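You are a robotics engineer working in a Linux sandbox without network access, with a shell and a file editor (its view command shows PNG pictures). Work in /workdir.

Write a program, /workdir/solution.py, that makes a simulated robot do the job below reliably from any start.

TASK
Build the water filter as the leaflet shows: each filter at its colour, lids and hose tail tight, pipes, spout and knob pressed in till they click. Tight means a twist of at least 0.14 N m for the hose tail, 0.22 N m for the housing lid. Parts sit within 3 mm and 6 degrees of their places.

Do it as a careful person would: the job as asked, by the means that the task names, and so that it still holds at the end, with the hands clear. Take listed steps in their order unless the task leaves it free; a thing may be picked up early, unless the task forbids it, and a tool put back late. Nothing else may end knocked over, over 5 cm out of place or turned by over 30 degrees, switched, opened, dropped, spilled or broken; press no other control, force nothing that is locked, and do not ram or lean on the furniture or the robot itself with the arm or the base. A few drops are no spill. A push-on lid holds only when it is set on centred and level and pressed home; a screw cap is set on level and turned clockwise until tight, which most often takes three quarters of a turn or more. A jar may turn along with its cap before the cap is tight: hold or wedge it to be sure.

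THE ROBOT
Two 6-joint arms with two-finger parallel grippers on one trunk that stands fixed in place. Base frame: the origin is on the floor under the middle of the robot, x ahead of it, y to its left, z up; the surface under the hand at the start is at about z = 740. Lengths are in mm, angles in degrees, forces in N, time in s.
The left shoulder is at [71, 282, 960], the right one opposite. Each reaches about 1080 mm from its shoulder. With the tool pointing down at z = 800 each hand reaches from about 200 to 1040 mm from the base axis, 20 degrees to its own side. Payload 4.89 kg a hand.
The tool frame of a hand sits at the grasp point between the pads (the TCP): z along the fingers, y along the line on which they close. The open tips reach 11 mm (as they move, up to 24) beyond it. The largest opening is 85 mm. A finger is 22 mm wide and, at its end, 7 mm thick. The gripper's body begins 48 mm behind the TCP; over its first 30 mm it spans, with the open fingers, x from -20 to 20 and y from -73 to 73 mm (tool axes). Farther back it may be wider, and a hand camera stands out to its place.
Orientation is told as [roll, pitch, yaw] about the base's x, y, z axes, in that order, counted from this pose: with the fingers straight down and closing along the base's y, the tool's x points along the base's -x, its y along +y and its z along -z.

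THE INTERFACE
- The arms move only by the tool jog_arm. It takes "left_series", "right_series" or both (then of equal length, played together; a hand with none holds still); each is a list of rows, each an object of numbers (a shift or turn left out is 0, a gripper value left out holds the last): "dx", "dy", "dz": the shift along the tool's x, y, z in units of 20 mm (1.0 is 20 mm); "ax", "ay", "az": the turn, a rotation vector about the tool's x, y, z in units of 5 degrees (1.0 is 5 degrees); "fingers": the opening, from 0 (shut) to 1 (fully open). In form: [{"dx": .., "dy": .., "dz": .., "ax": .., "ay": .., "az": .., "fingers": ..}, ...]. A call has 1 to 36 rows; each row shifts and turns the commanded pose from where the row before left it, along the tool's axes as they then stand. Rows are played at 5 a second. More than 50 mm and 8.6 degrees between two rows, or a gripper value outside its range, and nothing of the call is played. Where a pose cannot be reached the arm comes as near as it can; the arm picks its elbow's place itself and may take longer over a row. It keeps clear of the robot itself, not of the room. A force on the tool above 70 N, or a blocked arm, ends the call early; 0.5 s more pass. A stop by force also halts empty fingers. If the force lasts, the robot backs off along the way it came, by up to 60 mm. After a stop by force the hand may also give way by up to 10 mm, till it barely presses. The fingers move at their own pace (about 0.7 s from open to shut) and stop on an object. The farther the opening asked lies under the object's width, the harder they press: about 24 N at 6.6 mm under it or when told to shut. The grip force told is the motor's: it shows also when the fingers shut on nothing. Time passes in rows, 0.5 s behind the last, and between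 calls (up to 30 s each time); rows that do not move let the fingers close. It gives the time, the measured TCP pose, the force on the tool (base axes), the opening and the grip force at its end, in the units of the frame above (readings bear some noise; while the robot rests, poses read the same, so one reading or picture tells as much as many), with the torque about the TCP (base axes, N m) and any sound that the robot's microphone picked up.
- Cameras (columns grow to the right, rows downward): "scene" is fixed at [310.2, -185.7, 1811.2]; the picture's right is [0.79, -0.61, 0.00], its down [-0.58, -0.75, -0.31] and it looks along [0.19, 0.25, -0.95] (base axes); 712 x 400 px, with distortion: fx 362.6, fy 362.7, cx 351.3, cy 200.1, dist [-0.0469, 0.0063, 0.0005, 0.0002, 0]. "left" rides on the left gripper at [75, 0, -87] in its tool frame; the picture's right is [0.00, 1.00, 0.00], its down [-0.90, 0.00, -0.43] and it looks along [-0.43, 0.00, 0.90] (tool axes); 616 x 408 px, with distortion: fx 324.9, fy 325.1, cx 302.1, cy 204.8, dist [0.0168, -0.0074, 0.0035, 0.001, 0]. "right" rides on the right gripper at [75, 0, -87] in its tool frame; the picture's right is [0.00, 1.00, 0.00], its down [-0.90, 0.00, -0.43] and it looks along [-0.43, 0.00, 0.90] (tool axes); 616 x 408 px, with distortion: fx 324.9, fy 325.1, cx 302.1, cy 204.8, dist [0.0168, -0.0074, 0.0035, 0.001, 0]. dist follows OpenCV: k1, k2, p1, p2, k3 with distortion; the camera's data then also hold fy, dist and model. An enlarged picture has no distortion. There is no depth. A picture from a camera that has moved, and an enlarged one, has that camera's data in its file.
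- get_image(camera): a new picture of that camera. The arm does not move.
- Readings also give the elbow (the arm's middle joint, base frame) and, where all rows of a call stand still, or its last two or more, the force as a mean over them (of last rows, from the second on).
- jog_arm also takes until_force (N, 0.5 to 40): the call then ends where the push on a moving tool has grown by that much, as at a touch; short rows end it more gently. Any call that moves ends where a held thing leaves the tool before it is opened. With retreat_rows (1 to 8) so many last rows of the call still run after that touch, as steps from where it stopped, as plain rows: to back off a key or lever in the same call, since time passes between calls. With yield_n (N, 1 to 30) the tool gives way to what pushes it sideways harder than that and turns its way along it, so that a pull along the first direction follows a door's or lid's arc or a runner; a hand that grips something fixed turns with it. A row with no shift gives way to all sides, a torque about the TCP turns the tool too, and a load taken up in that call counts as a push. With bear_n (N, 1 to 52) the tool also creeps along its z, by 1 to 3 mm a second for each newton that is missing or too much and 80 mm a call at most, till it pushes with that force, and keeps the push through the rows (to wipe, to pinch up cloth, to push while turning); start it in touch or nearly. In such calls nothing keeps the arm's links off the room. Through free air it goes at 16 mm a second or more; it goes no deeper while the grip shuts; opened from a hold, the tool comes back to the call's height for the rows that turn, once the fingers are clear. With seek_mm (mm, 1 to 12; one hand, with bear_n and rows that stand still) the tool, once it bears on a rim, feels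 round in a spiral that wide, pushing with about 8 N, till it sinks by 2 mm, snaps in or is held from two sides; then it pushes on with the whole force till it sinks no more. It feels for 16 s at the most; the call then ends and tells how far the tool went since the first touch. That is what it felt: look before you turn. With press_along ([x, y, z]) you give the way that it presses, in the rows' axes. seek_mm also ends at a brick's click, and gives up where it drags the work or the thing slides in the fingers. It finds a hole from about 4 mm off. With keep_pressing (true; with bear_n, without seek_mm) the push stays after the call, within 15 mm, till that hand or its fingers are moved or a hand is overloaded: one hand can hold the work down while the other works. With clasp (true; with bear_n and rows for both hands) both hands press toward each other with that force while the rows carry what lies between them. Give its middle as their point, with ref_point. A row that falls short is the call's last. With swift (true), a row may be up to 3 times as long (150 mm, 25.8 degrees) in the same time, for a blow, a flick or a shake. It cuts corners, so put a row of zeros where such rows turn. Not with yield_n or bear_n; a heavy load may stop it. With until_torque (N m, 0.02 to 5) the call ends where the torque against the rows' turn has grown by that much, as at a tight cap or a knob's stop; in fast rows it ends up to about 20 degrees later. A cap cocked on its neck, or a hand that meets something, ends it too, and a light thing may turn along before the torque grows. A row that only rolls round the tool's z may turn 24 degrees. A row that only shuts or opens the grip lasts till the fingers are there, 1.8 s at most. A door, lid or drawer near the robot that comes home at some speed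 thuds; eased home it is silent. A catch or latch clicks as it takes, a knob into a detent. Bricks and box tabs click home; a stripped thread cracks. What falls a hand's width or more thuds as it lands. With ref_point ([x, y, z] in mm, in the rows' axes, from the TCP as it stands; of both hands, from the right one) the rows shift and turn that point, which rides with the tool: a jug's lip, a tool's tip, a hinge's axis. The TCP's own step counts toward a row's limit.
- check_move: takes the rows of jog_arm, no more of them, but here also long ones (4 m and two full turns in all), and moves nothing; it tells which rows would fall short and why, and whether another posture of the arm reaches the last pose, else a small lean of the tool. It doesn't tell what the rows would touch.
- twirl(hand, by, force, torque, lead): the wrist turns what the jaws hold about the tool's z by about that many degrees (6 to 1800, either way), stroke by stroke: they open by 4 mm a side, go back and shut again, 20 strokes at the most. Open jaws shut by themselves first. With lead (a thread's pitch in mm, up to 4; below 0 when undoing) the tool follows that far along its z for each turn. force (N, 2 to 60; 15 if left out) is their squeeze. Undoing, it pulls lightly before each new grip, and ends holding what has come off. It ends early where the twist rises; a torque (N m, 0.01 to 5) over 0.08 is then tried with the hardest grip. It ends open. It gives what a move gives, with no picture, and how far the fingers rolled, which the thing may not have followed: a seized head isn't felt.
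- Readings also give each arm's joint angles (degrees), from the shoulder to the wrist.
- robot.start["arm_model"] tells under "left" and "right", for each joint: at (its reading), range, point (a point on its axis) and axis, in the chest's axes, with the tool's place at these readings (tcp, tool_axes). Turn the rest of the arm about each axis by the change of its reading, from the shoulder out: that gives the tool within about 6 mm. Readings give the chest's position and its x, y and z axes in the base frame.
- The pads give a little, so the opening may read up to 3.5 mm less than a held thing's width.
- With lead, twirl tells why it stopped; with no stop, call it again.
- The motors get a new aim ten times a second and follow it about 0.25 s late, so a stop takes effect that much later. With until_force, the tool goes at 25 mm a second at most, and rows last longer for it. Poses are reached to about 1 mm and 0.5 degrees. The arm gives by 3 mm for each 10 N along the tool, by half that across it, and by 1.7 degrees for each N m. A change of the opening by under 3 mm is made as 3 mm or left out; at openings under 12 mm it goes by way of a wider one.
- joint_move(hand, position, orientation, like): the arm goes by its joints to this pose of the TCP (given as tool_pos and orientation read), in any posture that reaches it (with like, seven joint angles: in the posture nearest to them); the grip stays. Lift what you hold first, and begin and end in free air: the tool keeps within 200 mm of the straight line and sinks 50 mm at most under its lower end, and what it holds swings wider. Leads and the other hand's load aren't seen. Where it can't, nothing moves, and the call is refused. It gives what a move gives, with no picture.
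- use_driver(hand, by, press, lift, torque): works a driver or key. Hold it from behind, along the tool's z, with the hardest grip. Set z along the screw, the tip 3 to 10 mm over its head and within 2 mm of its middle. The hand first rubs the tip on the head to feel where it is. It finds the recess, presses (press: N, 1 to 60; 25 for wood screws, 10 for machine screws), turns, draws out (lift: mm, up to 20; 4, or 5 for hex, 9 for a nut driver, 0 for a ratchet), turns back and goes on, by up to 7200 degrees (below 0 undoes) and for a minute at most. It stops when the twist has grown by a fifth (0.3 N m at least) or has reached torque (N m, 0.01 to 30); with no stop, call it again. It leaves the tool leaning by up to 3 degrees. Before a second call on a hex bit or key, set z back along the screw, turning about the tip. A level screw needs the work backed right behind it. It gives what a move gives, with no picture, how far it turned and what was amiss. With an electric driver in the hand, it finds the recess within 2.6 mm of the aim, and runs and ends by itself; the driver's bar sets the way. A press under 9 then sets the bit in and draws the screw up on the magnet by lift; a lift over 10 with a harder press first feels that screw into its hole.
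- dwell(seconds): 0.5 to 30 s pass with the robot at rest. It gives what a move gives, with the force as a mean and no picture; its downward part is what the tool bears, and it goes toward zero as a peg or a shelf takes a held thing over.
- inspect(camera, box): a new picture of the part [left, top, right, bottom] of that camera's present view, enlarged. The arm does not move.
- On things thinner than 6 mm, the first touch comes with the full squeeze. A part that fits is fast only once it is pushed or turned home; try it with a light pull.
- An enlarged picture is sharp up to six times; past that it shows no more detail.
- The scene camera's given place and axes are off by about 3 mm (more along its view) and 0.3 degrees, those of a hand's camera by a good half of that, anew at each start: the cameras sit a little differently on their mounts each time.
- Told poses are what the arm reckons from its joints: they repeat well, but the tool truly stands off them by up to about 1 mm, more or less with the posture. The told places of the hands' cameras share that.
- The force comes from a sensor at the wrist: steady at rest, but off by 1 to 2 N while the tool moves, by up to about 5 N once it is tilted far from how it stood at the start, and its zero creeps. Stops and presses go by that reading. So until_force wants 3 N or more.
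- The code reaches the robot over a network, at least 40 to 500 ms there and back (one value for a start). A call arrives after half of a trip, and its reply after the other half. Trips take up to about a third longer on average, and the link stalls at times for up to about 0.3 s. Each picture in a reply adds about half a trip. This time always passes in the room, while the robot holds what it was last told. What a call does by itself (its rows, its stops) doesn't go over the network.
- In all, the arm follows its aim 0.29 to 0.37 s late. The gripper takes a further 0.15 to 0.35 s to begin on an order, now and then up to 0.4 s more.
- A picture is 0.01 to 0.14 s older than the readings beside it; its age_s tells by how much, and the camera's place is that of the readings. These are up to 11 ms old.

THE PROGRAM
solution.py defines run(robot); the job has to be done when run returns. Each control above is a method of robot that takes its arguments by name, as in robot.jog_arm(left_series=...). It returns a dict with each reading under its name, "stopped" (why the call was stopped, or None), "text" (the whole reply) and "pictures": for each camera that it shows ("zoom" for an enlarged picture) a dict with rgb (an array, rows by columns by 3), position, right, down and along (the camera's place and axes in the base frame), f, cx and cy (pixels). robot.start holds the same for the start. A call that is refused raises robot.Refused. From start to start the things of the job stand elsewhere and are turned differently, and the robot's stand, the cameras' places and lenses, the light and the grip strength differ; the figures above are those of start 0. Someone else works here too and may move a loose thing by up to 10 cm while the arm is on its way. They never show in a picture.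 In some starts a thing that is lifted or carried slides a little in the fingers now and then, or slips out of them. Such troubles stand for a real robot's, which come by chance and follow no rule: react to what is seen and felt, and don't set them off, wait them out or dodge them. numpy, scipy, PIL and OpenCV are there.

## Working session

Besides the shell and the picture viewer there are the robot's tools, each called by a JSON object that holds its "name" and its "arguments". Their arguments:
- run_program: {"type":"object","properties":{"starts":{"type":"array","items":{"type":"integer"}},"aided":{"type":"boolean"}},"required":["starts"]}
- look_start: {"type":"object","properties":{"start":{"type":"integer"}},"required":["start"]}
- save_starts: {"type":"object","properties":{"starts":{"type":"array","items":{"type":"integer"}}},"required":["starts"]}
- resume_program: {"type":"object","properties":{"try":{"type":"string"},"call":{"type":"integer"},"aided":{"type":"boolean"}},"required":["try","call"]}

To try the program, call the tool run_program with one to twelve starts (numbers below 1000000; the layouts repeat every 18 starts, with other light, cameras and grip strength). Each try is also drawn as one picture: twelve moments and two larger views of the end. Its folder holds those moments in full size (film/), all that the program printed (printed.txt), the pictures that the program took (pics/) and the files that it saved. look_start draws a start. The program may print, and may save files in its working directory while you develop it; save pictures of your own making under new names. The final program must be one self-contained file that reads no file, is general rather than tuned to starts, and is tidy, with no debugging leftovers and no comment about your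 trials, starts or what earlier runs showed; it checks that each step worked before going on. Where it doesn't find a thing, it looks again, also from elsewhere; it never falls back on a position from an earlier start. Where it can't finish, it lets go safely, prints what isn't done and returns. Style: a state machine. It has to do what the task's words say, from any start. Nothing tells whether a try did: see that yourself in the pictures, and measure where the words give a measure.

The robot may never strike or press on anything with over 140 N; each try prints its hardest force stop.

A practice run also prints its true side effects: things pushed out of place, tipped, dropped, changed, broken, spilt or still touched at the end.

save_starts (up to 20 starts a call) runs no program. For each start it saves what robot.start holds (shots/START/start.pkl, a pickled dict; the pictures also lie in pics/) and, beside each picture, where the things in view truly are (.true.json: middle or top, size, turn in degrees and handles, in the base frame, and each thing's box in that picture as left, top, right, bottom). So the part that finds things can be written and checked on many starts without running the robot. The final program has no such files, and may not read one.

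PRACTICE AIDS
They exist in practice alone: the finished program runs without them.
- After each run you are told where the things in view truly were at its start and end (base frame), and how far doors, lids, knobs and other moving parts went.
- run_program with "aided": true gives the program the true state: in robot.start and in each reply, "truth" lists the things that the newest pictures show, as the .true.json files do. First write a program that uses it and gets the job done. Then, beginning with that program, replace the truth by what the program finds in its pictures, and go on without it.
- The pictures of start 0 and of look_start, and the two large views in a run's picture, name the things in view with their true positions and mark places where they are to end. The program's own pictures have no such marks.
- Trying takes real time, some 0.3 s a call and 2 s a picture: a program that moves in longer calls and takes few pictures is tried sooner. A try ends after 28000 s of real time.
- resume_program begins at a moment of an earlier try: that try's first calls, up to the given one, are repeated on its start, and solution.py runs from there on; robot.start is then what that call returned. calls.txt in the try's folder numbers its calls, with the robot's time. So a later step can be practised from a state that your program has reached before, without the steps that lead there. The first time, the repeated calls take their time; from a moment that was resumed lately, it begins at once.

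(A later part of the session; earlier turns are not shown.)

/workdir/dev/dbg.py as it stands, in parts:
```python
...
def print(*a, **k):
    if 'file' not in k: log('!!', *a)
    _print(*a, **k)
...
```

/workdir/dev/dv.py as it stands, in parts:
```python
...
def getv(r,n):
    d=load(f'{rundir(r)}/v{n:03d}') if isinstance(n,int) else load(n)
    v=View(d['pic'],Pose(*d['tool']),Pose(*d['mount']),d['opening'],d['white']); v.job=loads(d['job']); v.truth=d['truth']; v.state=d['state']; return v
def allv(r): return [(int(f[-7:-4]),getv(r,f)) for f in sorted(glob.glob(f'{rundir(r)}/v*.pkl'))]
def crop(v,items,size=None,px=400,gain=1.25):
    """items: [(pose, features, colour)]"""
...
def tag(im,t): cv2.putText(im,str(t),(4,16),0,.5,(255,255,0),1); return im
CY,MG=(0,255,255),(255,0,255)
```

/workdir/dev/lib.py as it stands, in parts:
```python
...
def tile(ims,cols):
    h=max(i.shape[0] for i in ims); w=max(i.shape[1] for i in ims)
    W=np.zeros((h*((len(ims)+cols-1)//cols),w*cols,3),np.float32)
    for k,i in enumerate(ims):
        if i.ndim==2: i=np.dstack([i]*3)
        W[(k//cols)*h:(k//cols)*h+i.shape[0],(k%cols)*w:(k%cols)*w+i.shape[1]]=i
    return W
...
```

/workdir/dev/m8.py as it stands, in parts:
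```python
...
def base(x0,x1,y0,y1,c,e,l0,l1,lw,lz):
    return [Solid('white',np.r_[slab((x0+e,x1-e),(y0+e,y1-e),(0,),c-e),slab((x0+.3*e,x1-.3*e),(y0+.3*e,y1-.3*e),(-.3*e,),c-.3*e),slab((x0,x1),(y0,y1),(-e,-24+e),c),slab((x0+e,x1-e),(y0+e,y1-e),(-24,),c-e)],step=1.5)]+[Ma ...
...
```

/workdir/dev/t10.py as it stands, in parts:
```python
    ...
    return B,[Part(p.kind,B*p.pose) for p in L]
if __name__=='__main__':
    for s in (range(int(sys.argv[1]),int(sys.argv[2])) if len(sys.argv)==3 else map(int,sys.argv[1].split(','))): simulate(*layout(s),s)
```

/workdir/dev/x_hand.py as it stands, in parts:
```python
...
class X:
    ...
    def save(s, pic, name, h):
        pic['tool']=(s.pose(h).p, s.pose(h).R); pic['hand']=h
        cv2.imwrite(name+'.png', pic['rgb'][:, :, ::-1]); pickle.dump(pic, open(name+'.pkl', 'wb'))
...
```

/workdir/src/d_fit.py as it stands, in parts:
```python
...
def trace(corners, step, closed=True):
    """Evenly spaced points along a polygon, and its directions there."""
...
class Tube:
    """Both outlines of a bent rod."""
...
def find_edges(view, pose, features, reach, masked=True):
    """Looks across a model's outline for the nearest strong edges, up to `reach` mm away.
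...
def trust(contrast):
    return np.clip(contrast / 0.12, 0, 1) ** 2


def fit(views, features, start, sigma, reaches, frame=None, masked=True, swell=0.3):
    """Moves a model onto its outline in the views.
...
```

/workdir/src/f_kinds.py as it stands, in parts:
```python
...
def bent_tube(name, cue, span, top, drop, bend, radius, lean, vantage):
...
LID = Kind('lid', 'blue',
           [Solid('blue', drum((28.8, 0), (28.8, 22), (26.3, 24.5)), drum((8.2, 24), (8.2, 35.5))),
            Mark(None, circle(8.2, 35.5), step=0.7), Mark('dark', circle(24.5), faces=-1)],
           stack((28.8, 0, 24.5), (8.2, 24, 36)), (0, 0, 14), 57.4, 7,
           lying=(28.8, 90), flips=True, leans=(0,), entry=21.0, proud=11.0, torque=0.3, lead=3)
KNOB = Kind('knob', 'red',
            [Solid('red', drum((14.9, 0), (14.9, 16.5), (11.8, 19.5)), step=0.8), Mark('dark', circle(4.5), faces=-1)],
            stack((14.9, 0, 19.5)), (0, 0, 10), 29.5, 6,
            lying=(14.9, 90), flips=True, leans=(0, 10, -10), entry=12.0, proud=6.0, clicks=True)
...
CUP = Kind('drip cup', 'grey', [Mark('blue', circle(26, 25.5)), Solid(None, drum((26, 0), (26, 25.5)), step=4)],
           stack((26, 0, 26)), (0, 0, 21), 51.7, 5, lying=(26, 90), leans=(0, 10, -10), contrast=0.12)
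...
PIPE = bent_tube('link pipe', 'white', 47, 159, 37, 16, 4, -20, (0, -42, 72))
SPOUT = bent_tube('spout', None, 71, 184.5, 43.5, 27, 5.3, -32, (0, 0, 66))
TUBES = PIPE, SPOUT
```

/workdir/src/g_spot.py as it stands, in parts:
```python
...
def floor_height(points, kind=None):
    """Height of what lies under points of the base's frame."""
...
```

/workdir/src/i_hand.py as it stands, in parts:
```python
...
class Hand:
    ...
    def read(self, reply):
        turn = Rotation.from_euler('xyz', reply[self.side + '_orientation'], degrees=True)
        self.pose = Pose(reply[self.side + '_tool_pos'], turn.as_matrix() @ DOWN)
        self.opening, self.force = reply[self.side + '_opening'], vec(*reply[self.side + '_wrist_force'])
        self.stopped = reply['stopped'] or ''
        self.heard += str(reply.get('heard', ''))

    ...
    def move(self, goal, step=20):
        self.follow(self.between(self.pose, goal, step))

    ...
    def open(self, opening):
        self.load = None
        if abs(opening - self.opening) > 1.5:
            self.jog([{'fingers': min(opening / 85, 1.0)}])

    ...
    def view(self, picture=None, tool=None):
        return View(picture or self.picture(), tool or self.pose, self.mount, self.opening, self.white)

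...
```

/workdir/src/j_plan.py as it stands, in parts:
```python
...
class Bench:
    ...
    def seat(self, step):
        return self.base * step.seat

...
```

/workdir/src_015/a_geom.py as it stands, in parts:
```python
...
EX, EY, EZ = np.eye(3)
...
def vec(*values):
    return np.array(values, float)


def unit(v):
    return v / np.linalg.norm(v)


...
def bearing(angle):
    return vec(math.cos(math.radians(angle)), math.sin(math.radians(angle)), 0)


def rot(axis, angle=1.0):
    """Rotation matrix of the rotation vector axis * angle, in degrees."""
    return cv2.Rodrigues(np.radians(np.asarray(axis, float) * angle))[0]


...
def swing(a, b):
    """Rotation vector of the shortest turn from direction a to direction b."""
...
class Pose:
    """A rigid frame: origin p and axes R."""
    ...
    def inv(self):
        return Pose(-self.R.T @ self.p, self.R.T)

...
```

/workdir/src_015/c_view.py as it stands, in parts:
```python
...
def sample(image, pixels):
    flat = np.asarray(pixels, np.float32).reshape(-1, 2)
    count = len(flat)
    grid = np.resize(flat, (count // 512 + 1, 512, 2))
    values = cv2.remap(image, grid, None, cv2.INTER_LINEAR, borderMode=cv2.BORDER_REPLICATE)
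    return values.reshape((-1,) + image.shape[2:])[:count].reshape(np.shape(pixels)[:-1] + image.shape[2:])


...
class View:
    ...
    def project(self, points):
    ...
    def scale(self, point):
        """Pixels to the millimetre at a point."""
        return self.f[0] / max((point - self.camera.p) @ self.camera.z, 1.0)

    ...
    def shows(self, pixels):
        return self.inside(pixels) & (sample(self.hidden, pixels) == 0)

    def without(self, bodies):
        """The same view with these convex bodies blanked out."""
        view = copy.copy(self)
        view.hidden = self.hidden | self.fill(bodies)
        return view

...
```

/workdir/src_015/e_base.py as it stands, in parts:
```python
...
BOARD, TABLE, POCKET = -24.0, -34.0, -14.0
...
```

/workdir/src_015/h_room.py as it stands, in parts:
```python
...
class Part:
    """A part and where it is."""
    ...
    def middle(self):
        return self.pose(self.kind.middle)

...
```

{"name": "resume_program", "arguments": {"try": "017_start237", "call": 319, "aided": true}}

```text
start 237: the program ran to its end; ended at 1080 s after 89 calls; force stops 0; side effects: none; picture: runs/020_start237/film.png
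truly, at the start (base frame, mm): drip cup middle [458.0, -173.0, 763.0], turned -179.0 degrees; filter housing middle [671.0, 247.0, 802.0], turned -62.0 degrees; sediment filter middle [553.0, 143.0, 798.0], turned 25.0 degrees; housing seal middle [431.0, 85.0, 761.0], turned -90.0 degrees; filter housing middle [571.0, 401.0, 766.0], turned 160.0 degrees; carbon filter middle [482.0, 151.0, 798.0], turned 12.0 degrees; housing seal middle [416.0, -268.0, 761.0], turned -90.0 degrees; filter housing middle [360.0, 309.0, 802.0], turned -153.0 degrees; mineral filter middle [689.0, 158.0, 798.0], turned 47.0 degrees; housing seal middle [416.0, -352.0, 761.0], turned -90.0 degrees; hose tail middle [446.0, 5.0, 767.0], turned -90.0 degrees; flow knob middle [448.0, -63.0, 760.0], turned 22.0 degrees; housing lid middle [511.0, -330.0, 768.0], turned -90.0 degrees; link pipe middle [611.0, -321.0, 835.0], turned -90.0 degrees; housing lid middle [511.0, -430.0, 768.0], turned -90.0 degrees; link pipe middle [611.0, -367.0, 835.0], turned -90.0 degrees
truly, at the end (base frame, mm): drip cup middle [557.0, -230.0, 773.0], turned 166.0 degrees; filter housing middle [581.0, -80.0, 812.0], turned -89.0 degrees; sediment filter middle [580.0, 5.0, 826.0], turned 8.0 degrees; housing seal middle [581.0, 6.0, 852.0], turned -119.0 degrees; filter housing middle [581.0, -165.0, 812.0], turned 91.0 degrees; carbon filter middle [581.0, -79.0, 826.0], turned -1.0 degrees; housing seal middle [580.0, -80.0, 852.0], turned 70.0 degrees; filter housing middle [581.0, 5.0, 812.0], turned -179.0 degrees; mineral filter middle [581.0, -166.0, 826.0], turned 18.0 degrees; housing seal middle [580.0, -165.0, 852.0], turned -70.0 degrees; hose tail middle [623.0, 62.0, 792.0], turned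 -80.0 degrees; flow knob middle [549.0, 62.0, 785.0], turned 36.0 degrees; housing lid middle [581.0, -80.0, 871.0], turned -58.0 degrees; link pipe middle [597.0, 6.0, 844.0], turned -98.0 degrees; housing lid middle [581.0, -165.0, 871.0], turned -89.0 degrees; link pipe middle [551.0, -188.0, 774.0], turned -70.0 degrees
undone []
```

```bash
cd /workdir; grep "DROP\|heard" runs/020*/log.txt | cut -c1-200; cat > dev/p10.py <<'E'
exec(open('/workdir/dev/dv.py').read())
vs=[(n,v) for n,v in allv(sys.argv[1]) if v.state==(sys.argv[4] if len(sys.argv)>4 else 'carry')]
sel=vs[int(sys.argv[2])::int(sys.argv[3])][:9]
print([n for n,v in vs])
for t in sel[-1][1].truth:
    if 'pipe' in t['name']: print(t)
save(tile([tag(np.ascontiguousarray(v.rgb[::-1,::-1]*1.1),n) for n,v in sel],3))
E
python3 dev/p10.py 020 0 3
```

```text
    DROP at [34.6, 84.4, 225.7]
    DROP at [36.0, -112.9, 217.4]
    DROP at [35.2, -214.7, 213.0]
    DROP at [25.9, -178.7, 235.5]
[331, 333, 335, 337, 339, 341, 353, 355, 357, 359, 361, 363, 375, 377, 379, 381, 383, 385, 397, 399, 401, 403, 405, 407]
{'name': 'link pipe', 'centre': [597.0, 6.0, 844.0], 'size': [8.0, 57.0, 163.0], 'yaw': -98.0, 'tilt': 6, 'foot_top_z': [760.0, 928.0]}
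{'name': 'link pipe', 'centre': [551.0, -188.0, 774.0], 'size': [8.0, 57.0, 163.0], 'yaw': -70.0, 'tilt': 94, 'foot_top_z': [746.0, 802.0]}
```

View /workdir/dev/v.png

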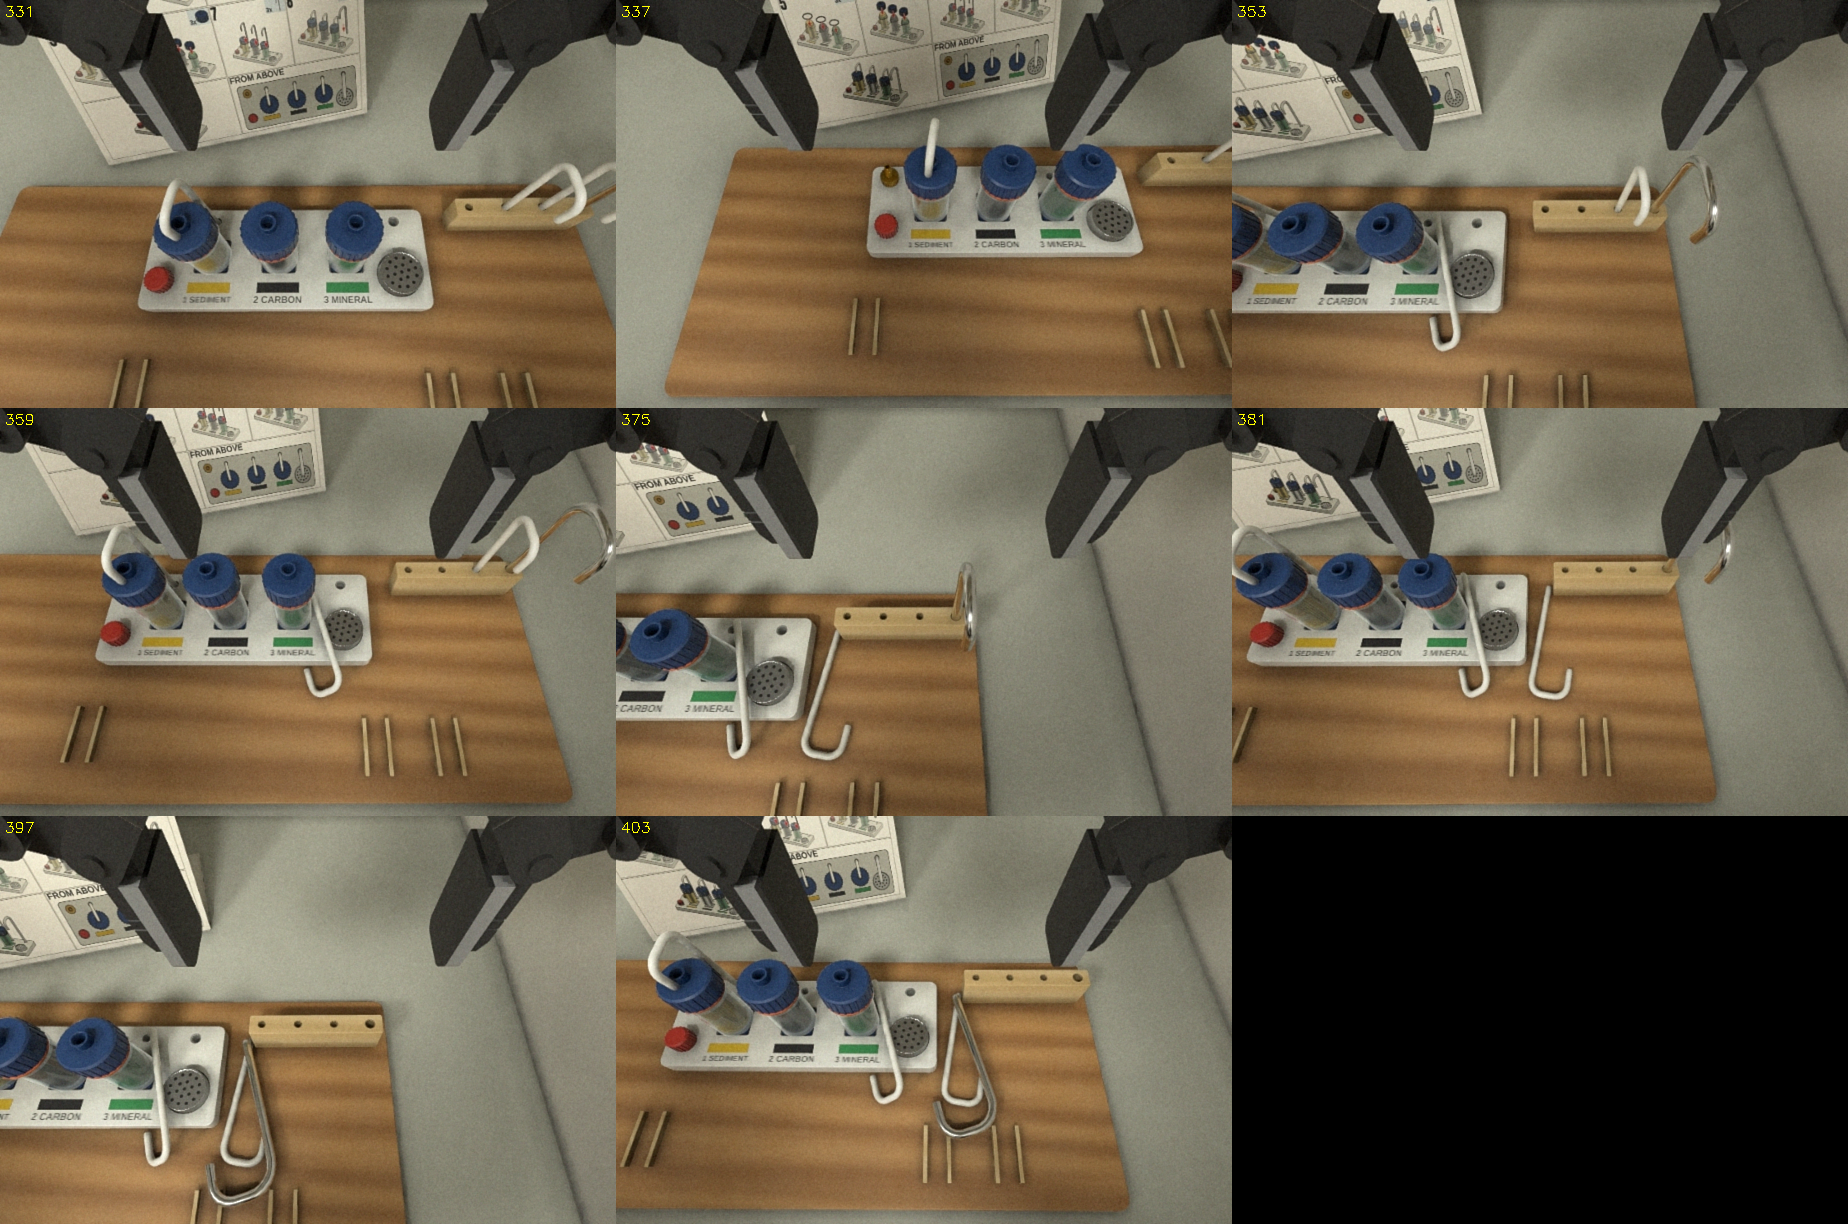

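```bash
cd /workdir; cat dev/lib.py; cat > dev/p11.py <<'E'
exec(open('/workdir/dev/dv.py').read())
def ridges(view, radius):
    """For each pixel, from 0 to 1, how much it looks like the middle of a rod with this radius in pixels."""
    slopes = [cv2.Sobel(cv2.GaussianBlur(view.log, (0, 0), 0.6), -1, *order) / 8 for order in ((1, 0), (0, 1))]
    best = np.zeros(view.size[::-1], np.float32)
    for angle in range(0, 180, 15):
        (nx, ny, _), line = bearing(angle), np.zeros((11, 11), np.float32)
        cv2.line(line, (round(5 - 5 * ny), round(5 + 5 * nx)), (round(5 + 5 * ny), round(5 - 5 * nx)), 1.0)
        across, along = (np.linalg.norm(a * slopes[0] + b * slopes[1], axis=2) for a, b in ((nx, ny), (-ny, nx)))
        edge = cv2.filter2D(np.clip((across - along) / 0.1, -1, 1).astype(np.float32), -1, line / line.sum())
        sides = [ndimage.shift(edge, (s * radius * ny, s * radius * nx), order=1) for s in (-1, 1)]
        best = np.maximum(best, np.minimum(*sides))
    return best
if __name__=='__main__':
  ims=[]
  for n in (353,403):
    v=getv('020',n); t=time.time()
    for r in (3,4.2):
        ims.append(np.repeat(ridges(v,r)[::-1,::-1,None]*255,3,2))
    print(time.time()-t)
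  save(tile(ims,2))
E
python3 dev/p11.py
```

```text
import pickle,glob,sys,os,json
for f in sorted(glob.glob('/workdir/src/*.py')): exec(compile(open(f).read(),f,'exec'))
np.set_printoptions(suppress=True,linewidth=200)
def load(p): return pickle.load(open(p if p.endswith('.pkl') else p+'.pkl','rb'))
def save(img,name='v'): cv2.imwrite(f'/workdir/dev/{name}.png', np.clip(img,0,255).astype(np.uint8)[:,:,::-1] if img.ndim==3 else np.clip(img,0,255).astype(np.uint8))
def tile(ims,cols):
    h=max(i.shape[0] for i in ims); w=max(i.shape[1] for i in ims)
    W=np.zeros((h*((len(ims)+cols-1)//cols),w*cols,3),np.float32)
    for k,i in enumerate(ims):
        if i.ndim==2: i=np.dstack([i]*3)
        W[(k//cols)*h:(k//cols)*h+i.shape[0],(k%cols)*w:(k%cols)*w+i.shape[1]]=i
    return W
def ortho(v,z,x0,x1,y0,y1,res):
    X,Y=np.meshgrid(np.arange(x1,x0,-res),np.arange(y1,y0,-res),indexing='ij')
    uv=v.project(np.dstack([X,Y,np.full_like(X,z)]))
    return sample(v.rgb,uv)*v.inside(uv)[...,None]
def dots(im,uv,col=(0,255,255),k=1):
    for u in (uv+.5)*k-.5:
        if 0<=u[0]<im.shape[1]-1 and 0<=u[1]<im.shape[0]-1: im[int(round(u[1])),int(round(u[0]))]=col
def overlay(v,pose,features,im=None,col=(0,255,255),k=1):
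    if im is None: im=cv2.resize(v.rgb,None,fx=k,fy=k,interpolation=cv2.INTER_CUBIC)*1.3
    for f in features:
        p=f.edges(pose.inv()(v.camera.p))[0]
        if len(p): dots(im,v.project(pose(p)),col,k)
    return im
def topose(s,h): return Pose(s[h+'_tool_pos'], Rotation.from_euler('xyz', s[h+'_orientation'], degrees=True).as_matrix() @ DOWN)
0.48390769958496094
0.449810266494751
```

View /workdir/dev/v.png

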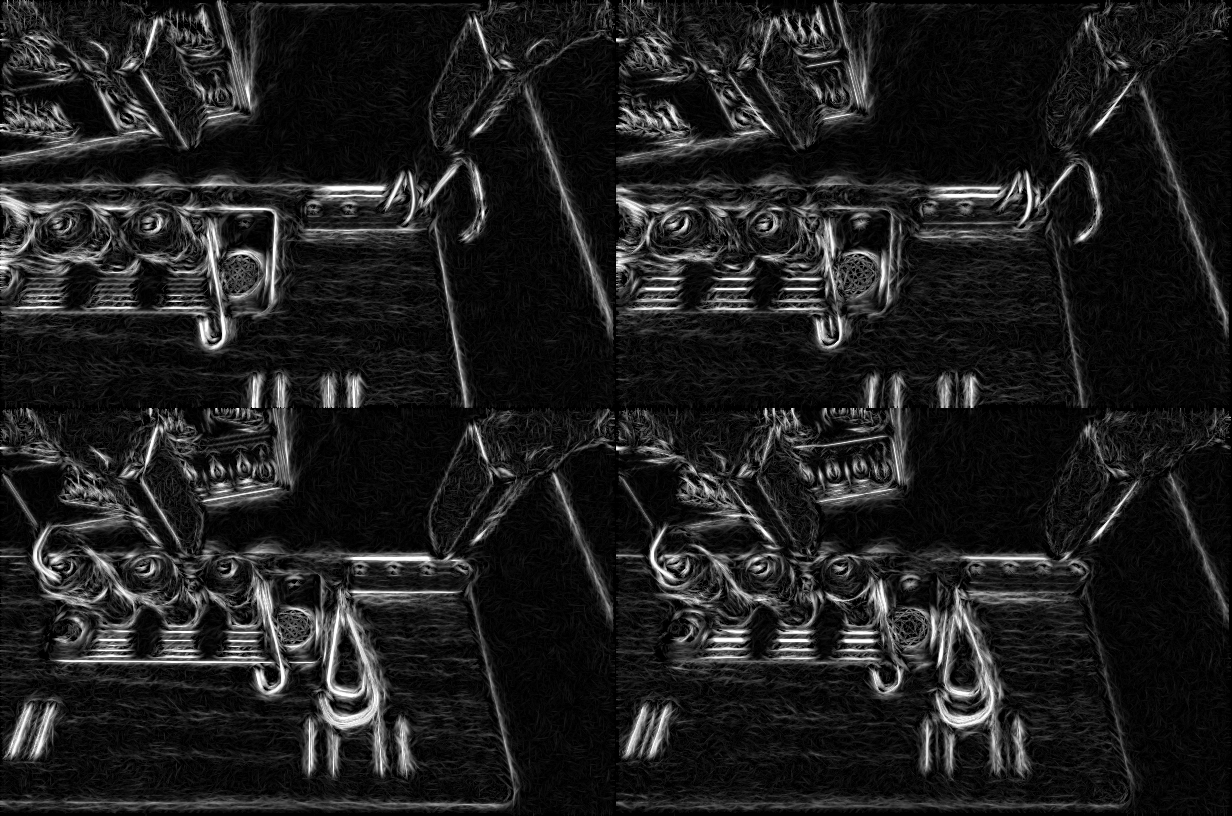

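```bash
cd /workdir; cat > dev/fallen.py <<'E'
def ridges(view, radius):
    """For each pixel, from 0 to 1, how much it looks like the middle of a rod with this radius in pixels."""
    slopes = [cv2.Sobel(cv2.GaussianBlur(view.log, (0, 0), 0.6), -1, *order) / 8 for order in ((1, 0), (0, 1))]
    best = np.zeros(view.size[::-1], np.float32)
    for angle in range(0, 180, 15):
        (nx, ny, _), line = bearing(angle), np.zeros((9, 9), np.float32)
        cv2.line(line, (round(4 - 4 * ny), round(4 + 4 * nx)), (round(4 + 4 * ny), round(4 - 4 * nx)), 1.0)
        across, along = (np.linalg.norm(a * slopes[0] + b * slopes[1], axis=2) for a, b in ((nx, ny), (-ny, nx)))
        edge = cv2.filter2D(np.clip((across - along) / 0.08, -1, 1).astype(np.float32), -1, line / line.sum())
        sides = [ndimage.shift(edge, (s * radius * ny, s * radius * nx), order=1) for s in (-1, 1)]
        best = np.maximum(best, np.minimum(*sides))
    return best


def probes(kind):
    """Points in and round a part, and the weight with which each speaks for it."""
    if isinstance(kind.silhouette, Tube):
        tube = kind.silhouette
        points = tube.points[::5]
        weights = np.where(points[:, 0] < -1, 1.7, 1.0) if kind in TUBES else np.ones(len(points))
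        return points, weights / weights.sum()
    raise NotImplementedError


def fallen(views, base, kind, dbg=False):
    pitch = 3.0
    maps = [cv2.dilate(ridges(view, kind.silhouette.radius * view.scale(base.p + view.camera.z * 0) ), np.ones((2, 2))) for view in views]
    maps = [cv2.GaussianBlur(ridges(view, kind.silhouette.radius * view.f[0] / (view.camera.p[2] - base.p[2] + 50)), (0, 0), 0.8) for view in views]
    corner = vec(-255, -520, TABLE)
    cells = np.mgrid[:140, :270, :72].transpose(1, 2, 3, 0).astype(np.float32) * pitch + corner
    total, count = 0, 1
    for view, image in zip(views, maps):
        pixels = view.project(base(cells))
        seen = view.shows(pixels)
        total, count = total + sample(image, pixels) * seen, count + seen
    support = (total / count * (cells[..., 2] > floor_height(cells))).astype(np.float32) ** 1.5
    points, weights = probes(kind)
    rate = lambda p, R: ndimage.map_coordinates(support, (np.einsum('nij,kj->ink', R, points) + (p - corner).T[..., None]) / pitch, order=1) @ weights
    dice = np.random.default_rng(0)
    peaks = np.argwhere((support == ndimage.maximum_filter(support, 3)) & (support > 0.1))
    peaks = peaks[np.argsort(-support[tuple(peaks.T)])[:1500]] * pitch + corner
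    n = 150000
    R = Rotation.random(n, random_state=0).as_matrix()
    p = peaks[dice.integers(len(peaks), size=n)] - np.einsum('nij,nj->ni', R, points[dice.integers(len(points), size=n)])
    score = rate(p, R)
    pivot = EZ * kind.middle[2]
    for k in range(90):
        keep = np.argsort(-score)[:int(3000 * 0.965 ** k)]
        p, R, score = p[keep], R[keep], score[keep]
        for _ in range(3):
            size = dice.choice((0.2, 0.5, 1, 2), (len(p), 1))
            turn, shift = dice.normal(0, 2.5, p.shape) * size, dice.normal(0, 2, p.shape) * size
            leap = dice.random(len(p)) < 0.4
            turn[leap], shift[leap] = np.outer(dice.uniform(-180, 180, leap.sum()), EZ), np.outer(dice.normal(0, 20, leap.sum()), EZ)
            turn = Rotation.from_rotvec(turn, degrees=True).as_matrix()
            turn[leap & (dice.random(len(p)) < 0.3)] *= (1, -1, -1)
            q, S = p + np.einsum('nij,nj->ni', R, pivot + shift - turn @ pivot), R @ turn
            new = rate(q, S)
            better = new > score
            p[better], R[better], score[better] = q[better], S[better], new[better]
    out = []
    for k in np.argsort(-score):
        pose = base * Pose(p[k], R[k])
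        if all(np.linalg.norm(pose(points) - other(points), axis=1).mean() > 10 for other, _ in out): out.append((pose, score[k]))
        if len(out) > 3: break
    return [(*fit(views, [Tube(None, kind.silhouette.line, kind.silhouette.radius)], pose, (3, 3, 3, 3, 3, 3), (3, 2, 1.5, 1.2), Pose(pose(kind.middle))), s) for pose, s in out]
E
cat > dev/p12.py <<'E'
exec(open('/workdir/dev/dv.py').read()); exec(open('/workdir/dev/fallen.py').read())
vs=[v for n,v in allv(sys.argv[1]) if v.state=='carry']
ims=[]; known=[]
for g in range(0,len(vs),6):
    views=vs[g:g+6]; j=views[0].job; kind=j.move.part.kind; base=j.bench.base
    mask=[b for p in known+j.bench.loose+[Part(s.kind,j.bench.seat(s)) for s in j.bench.steps if s.done and s.kind in (LID,CUP,KNOB)] for b in p.bodies]
    t=time.time(); res=fallen([v.without(mask) for v in views],base,kind)
    print(kind.name, round(time.time()-t,1))
    for pose,share,s in res: print('   ',np.round(base.inv()(pose(kind.middle))),round(pose.tilt),round(share,2),round(s,2))
    best=max(res,key=lambda r:r[1]+r[2])[0]; known.append(Part(kind,best))
    print('  world',np.round(best(kind.middle),1),[t['centre'] for t in views[0].truth if 'pipe' in t['name']])
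    for v in views[::2]: ims.append(crop(v,[(best,kind.outline,CY)],px=400))
save(tile(ims,6))
E
python3 dev/p12.py 020
```

```text
link pipe 5.6
    [ 74.  13. -14.] 78 0.52 0.36
    [65. 67. 16.] 103 0.43 0.36
    [ 73.  21. -12.] 79 0.52 0.36
    [ 74.   3. -16.] 75 0.52 0.36
  world [654.  -67.4 760.4] [[597.0, 6.0, 844.0], [611.0, -367.0, 835.0]]
link pipe 5.8
    [ -27. -107.    1.] 94 0.83 0.47
    [ -27. -109.    6.] 99 0.66 0.41
    [112. -15.   1.] 91 0.56 0.36
    [ -29. -100.   -8.] 88 0.46 0.36
  world [ 553.1 -187.2  775.1] [[597.0, 6.0, 844.0], [551.0, -188.0, 774.0]]
link pipe 5.3
    [ -26. -229.  -19.] 90 0.96 0.62
    [ -23. -220.    0.] 90 0.76 0.52
    [ -26. -217.  -10.] 99 0.51 0.49
    [ -29. -221.    1.] 106 0.54 0.48
  world [ 553.8 -309.1  755.4] [[597.0, 6.0, 844.0], [551.0, -188.0, 774.0]]
spout 6.0
    [ -49. -205.   -6.] 91 0.68 0.49
    [ -50. -209.  -12.] 90 0.47 0.44
    [ -52. -203.    8.] 102 0.49 0.44
    [ -44. -210.   10.] 92 0.64 0.43
  world [ 530.7 -285.   768.2] [[597.0, 6.0, 844.0], [551.0, -188.0, 774.0]]
```

View /workdir/dev/v.png

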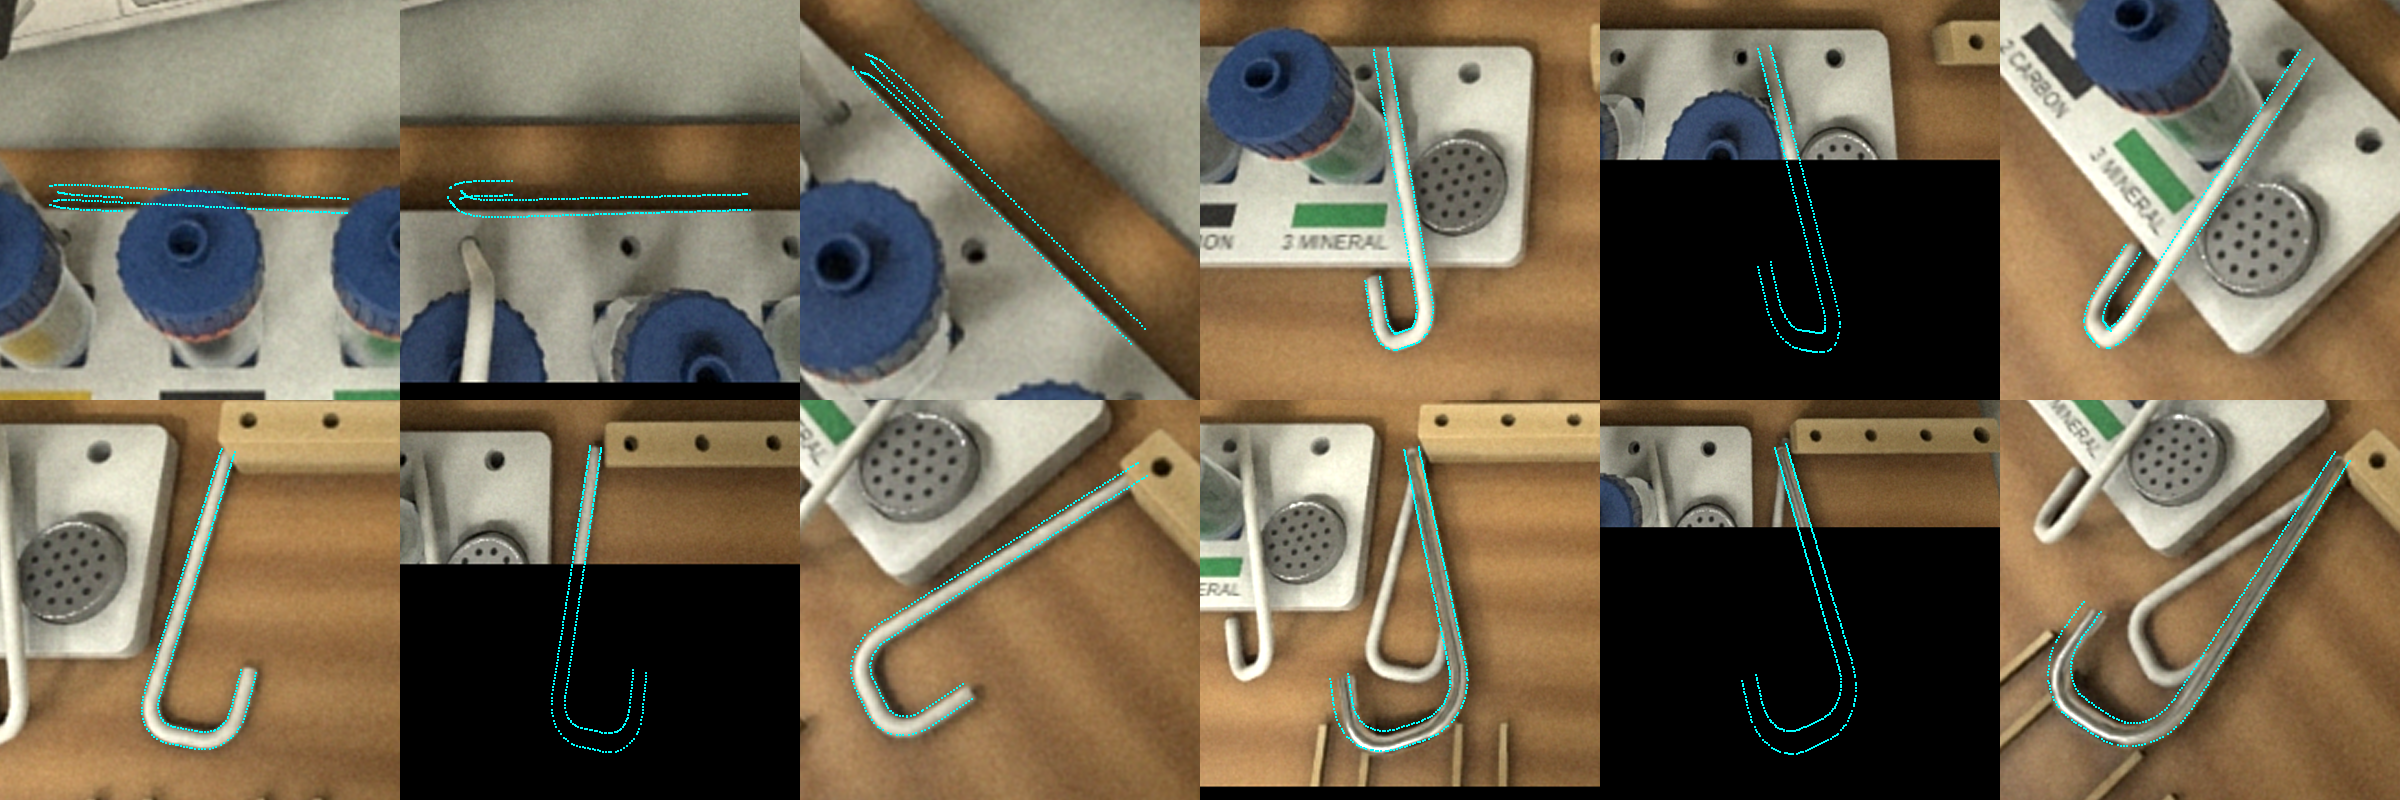

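```bash
cd /workdir; cat > dev/p13.py <<'E'
exec(open('/workdir/dev/dv.py').read()); exec(open('/workdir/dev/fallen.py').read())
vs=[v for n,v in allv('020') if v.state=='carry']
views=vs[18:24]; base=views[0].job.bench.base
res=fallen(views,base,SPOUT); pose=max(res,key=lambda r:r[1]+r[2])[0]
print(np.round(base.inv()(pose(SPOUT.middle))))
best=None
for span in (64,66,68,70):
  for bend in (24,27,30):
    k=bent_tube('s',None,span,184.5,43.5,bend,5.3,-32,(0,0,66))
    p,s=fit(views,k.outline,pose,(3,3,3,3,3,3),(3,2,1.5,1.2),Pose(pose(k.middle)))
    print(span,bend,round(s,3))
    if not best or s>best[0]: best=(s,k,p)
s,k,p=best
save(tile([crop(v,[(p,k.outline,c)],px=520) for c in (CY,None) for v in (views[0],views[3],views[5])],3))
E
python3 dev/p13.py
```

```text
[ -50. -205.   -7.]
64 24 0.658
64 27 0.682
64 30 0.746
66 24 0.669
66 27 0.679
66 30 0.726
68 24 0.658
68 27 0.678
68 30 0.748
70 24 0.629
70 27 0.661
70 30 0.714
```

View /workdir/dev/v.png

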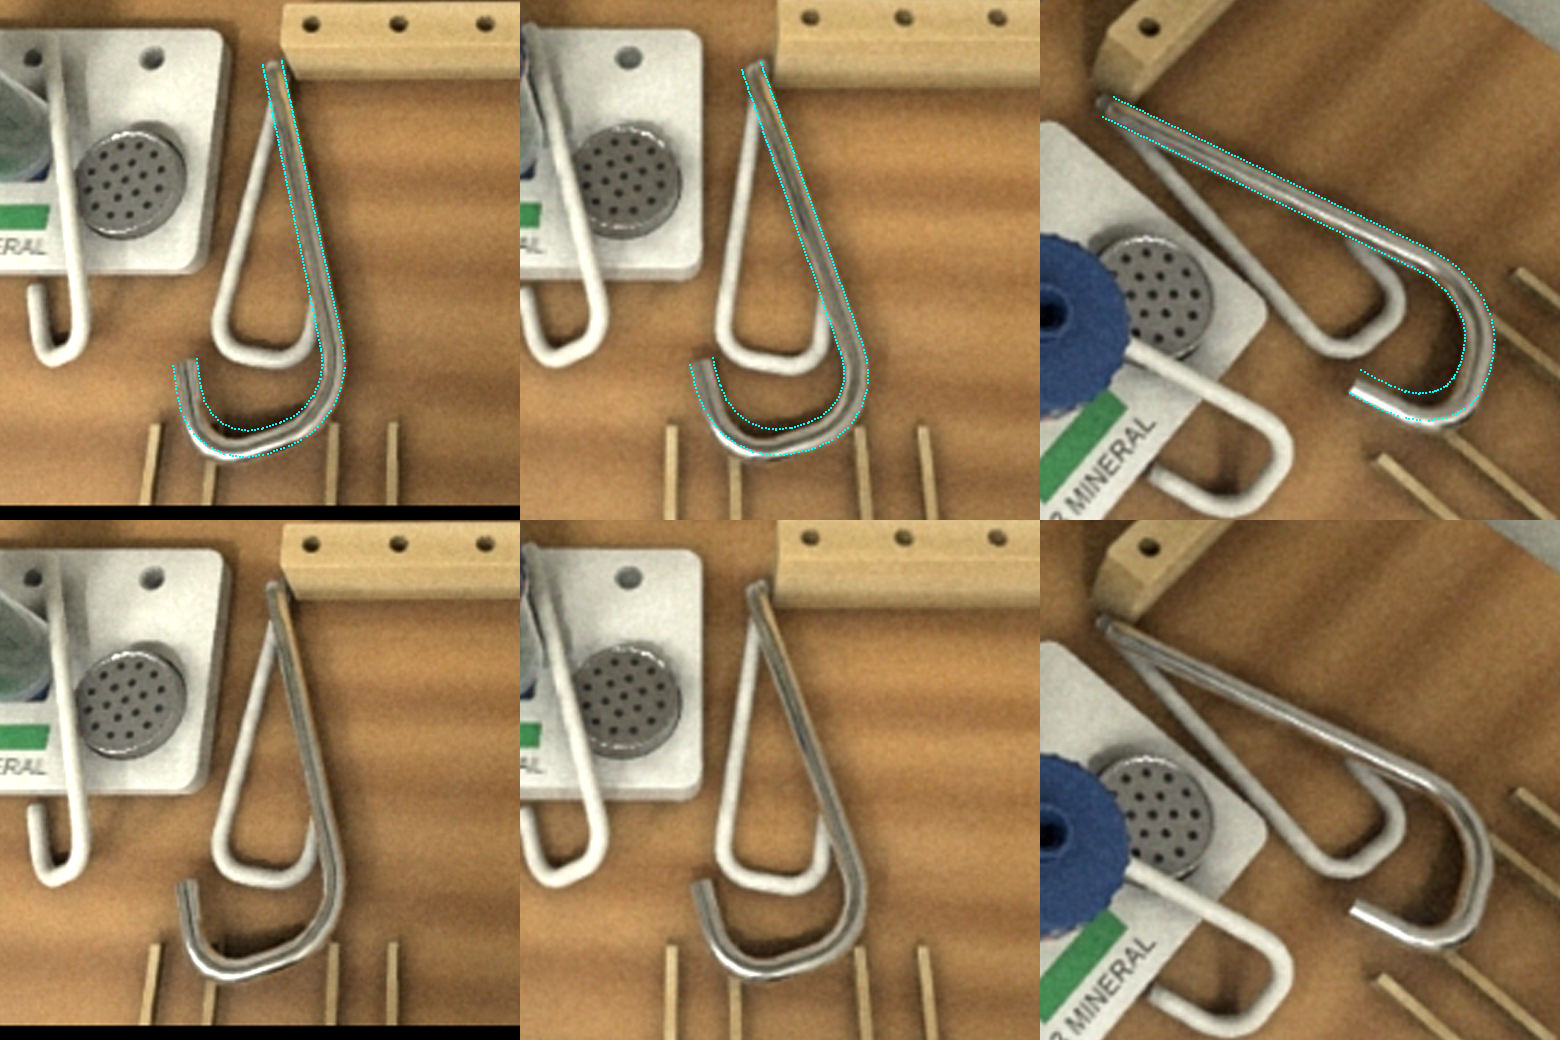

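```bash
cd /workdir; cat > dev/p14.py <<'E'
exec(open('/workdir/dev/dv.py').read()); exec(open('/workdir/dev/fallen.py').read())
from scipy.optimize import least_squares
vs=[v for n,v in allv('020') if v.state=='carry']
def fillet(a,b,c,r):
    u,v=unit(a-b),unit(c-b); half=math.acos(u@v)/2; d=r/math.tan(half); o=b+unit(u+v)*r/math.sin(half)
    s,e=b+u*d-o,b+v*d-o; w=swing(unit(s),unit(e))
    return [o+rot(w,t)@s for t in np.linspace(0,1,7)]
def shape(q):
    h1,span,h2,h3,r1,r2,dx=q
    P=[vec(0,0,0),vec(0,0,h1),vec(-span,0,h2),vec(-span+dx,0,h3)]
    return np.array([P[0],*fillet(*P[:3],r1),*fillet(*P[1:],r2),P[3]])
ims=[]
for kind,views,q,rad in ((SPOUT,vs[18:24],vec(180,68,190,142,30,22,0),5.0),(PIPE,vs[12:18],vec(159,47,159,122,16,16,0),4.0)):
    base=views[0].job.bench.base
    res=fallen(views,base,kind); pose=max(res,key=lambda r:r[1]+r[2])[0]
    for it,reach in enumerate((4,3,2,2,1.5,1.5,1.2)):
        line=shape(q); tube=Tube(None,line,rad)
        M=[find_edges(v,pose,[tube],reach) for v in views]
        def err(x):
            p=pose*Pose(x[:3],rot(x[3:6])); l=p(trace(shape(q+x[6:13]),0.7,False)[0]); out=[]
            for v,(pts,pix,nor,con) in zip(views,M):
                if not len(pts): continue
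                u=v.project(l); d=np.linalg.norm(pix[:,None]-u[None],axis=2); k=d.argmin(1)
                out.append((d.min(1)/(v.f[0]/np.linalg.norm(l[k]-v.camera.p,axis=1))/ (np.linalg.norm(l[k]-v.camera.p,axis=1)/((l[k]-v.camera.p)@v.camera.z))-rad-x[13])*trust(con))
            return np.r_[np.concatenate(out),x[2]*5,x[9]*5,x*0.02]
        x=least_squares(err,np.zeros(14),loss='cauchy',f_scale=0.6,diff_step=None,x_scale=1,jac='3-point').x
        pose=pose*Pose(x[:3],rot(x[3:6])); q=q+x[6:13]; rad+=x[13]
    print(kind.name,np.round(q,1),round(rad,2),fit(views,[Tube(None,shape(q),rad)],pose,(3,3,3,3,3,3),(2,1.5,1.2))[1])
    for v in (views[0],views[3],views[5]):
        X,Z=np.meshgrid(np.arange(-90,20,.33),np.arange(210,-15,-.33)); im=sample(v.rgb,v.project(pose(np.dstack([X,0*X,Z]))))*1.2
        for p in trace(shape(q),2,False)[0]: im[int((210-p[2])/.33),int((p[0]+90)/.33)]=CY
        for z in range(0,210,10): im[int((210-z)/.33),:8+8*(z%50==0)]=MG
        ims.append(im)
save(tile(ims,6))
E
python3 dev/p14.py
```

```text
spout [184.8  70.5 186.1 142.   31.4  23.1   2. ] 4.82 0.7699947726084684
link pipe [159.1  46.6 159.1 122.   15.7  15.3  -0.3] 3.09 0.9494783272601631
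```

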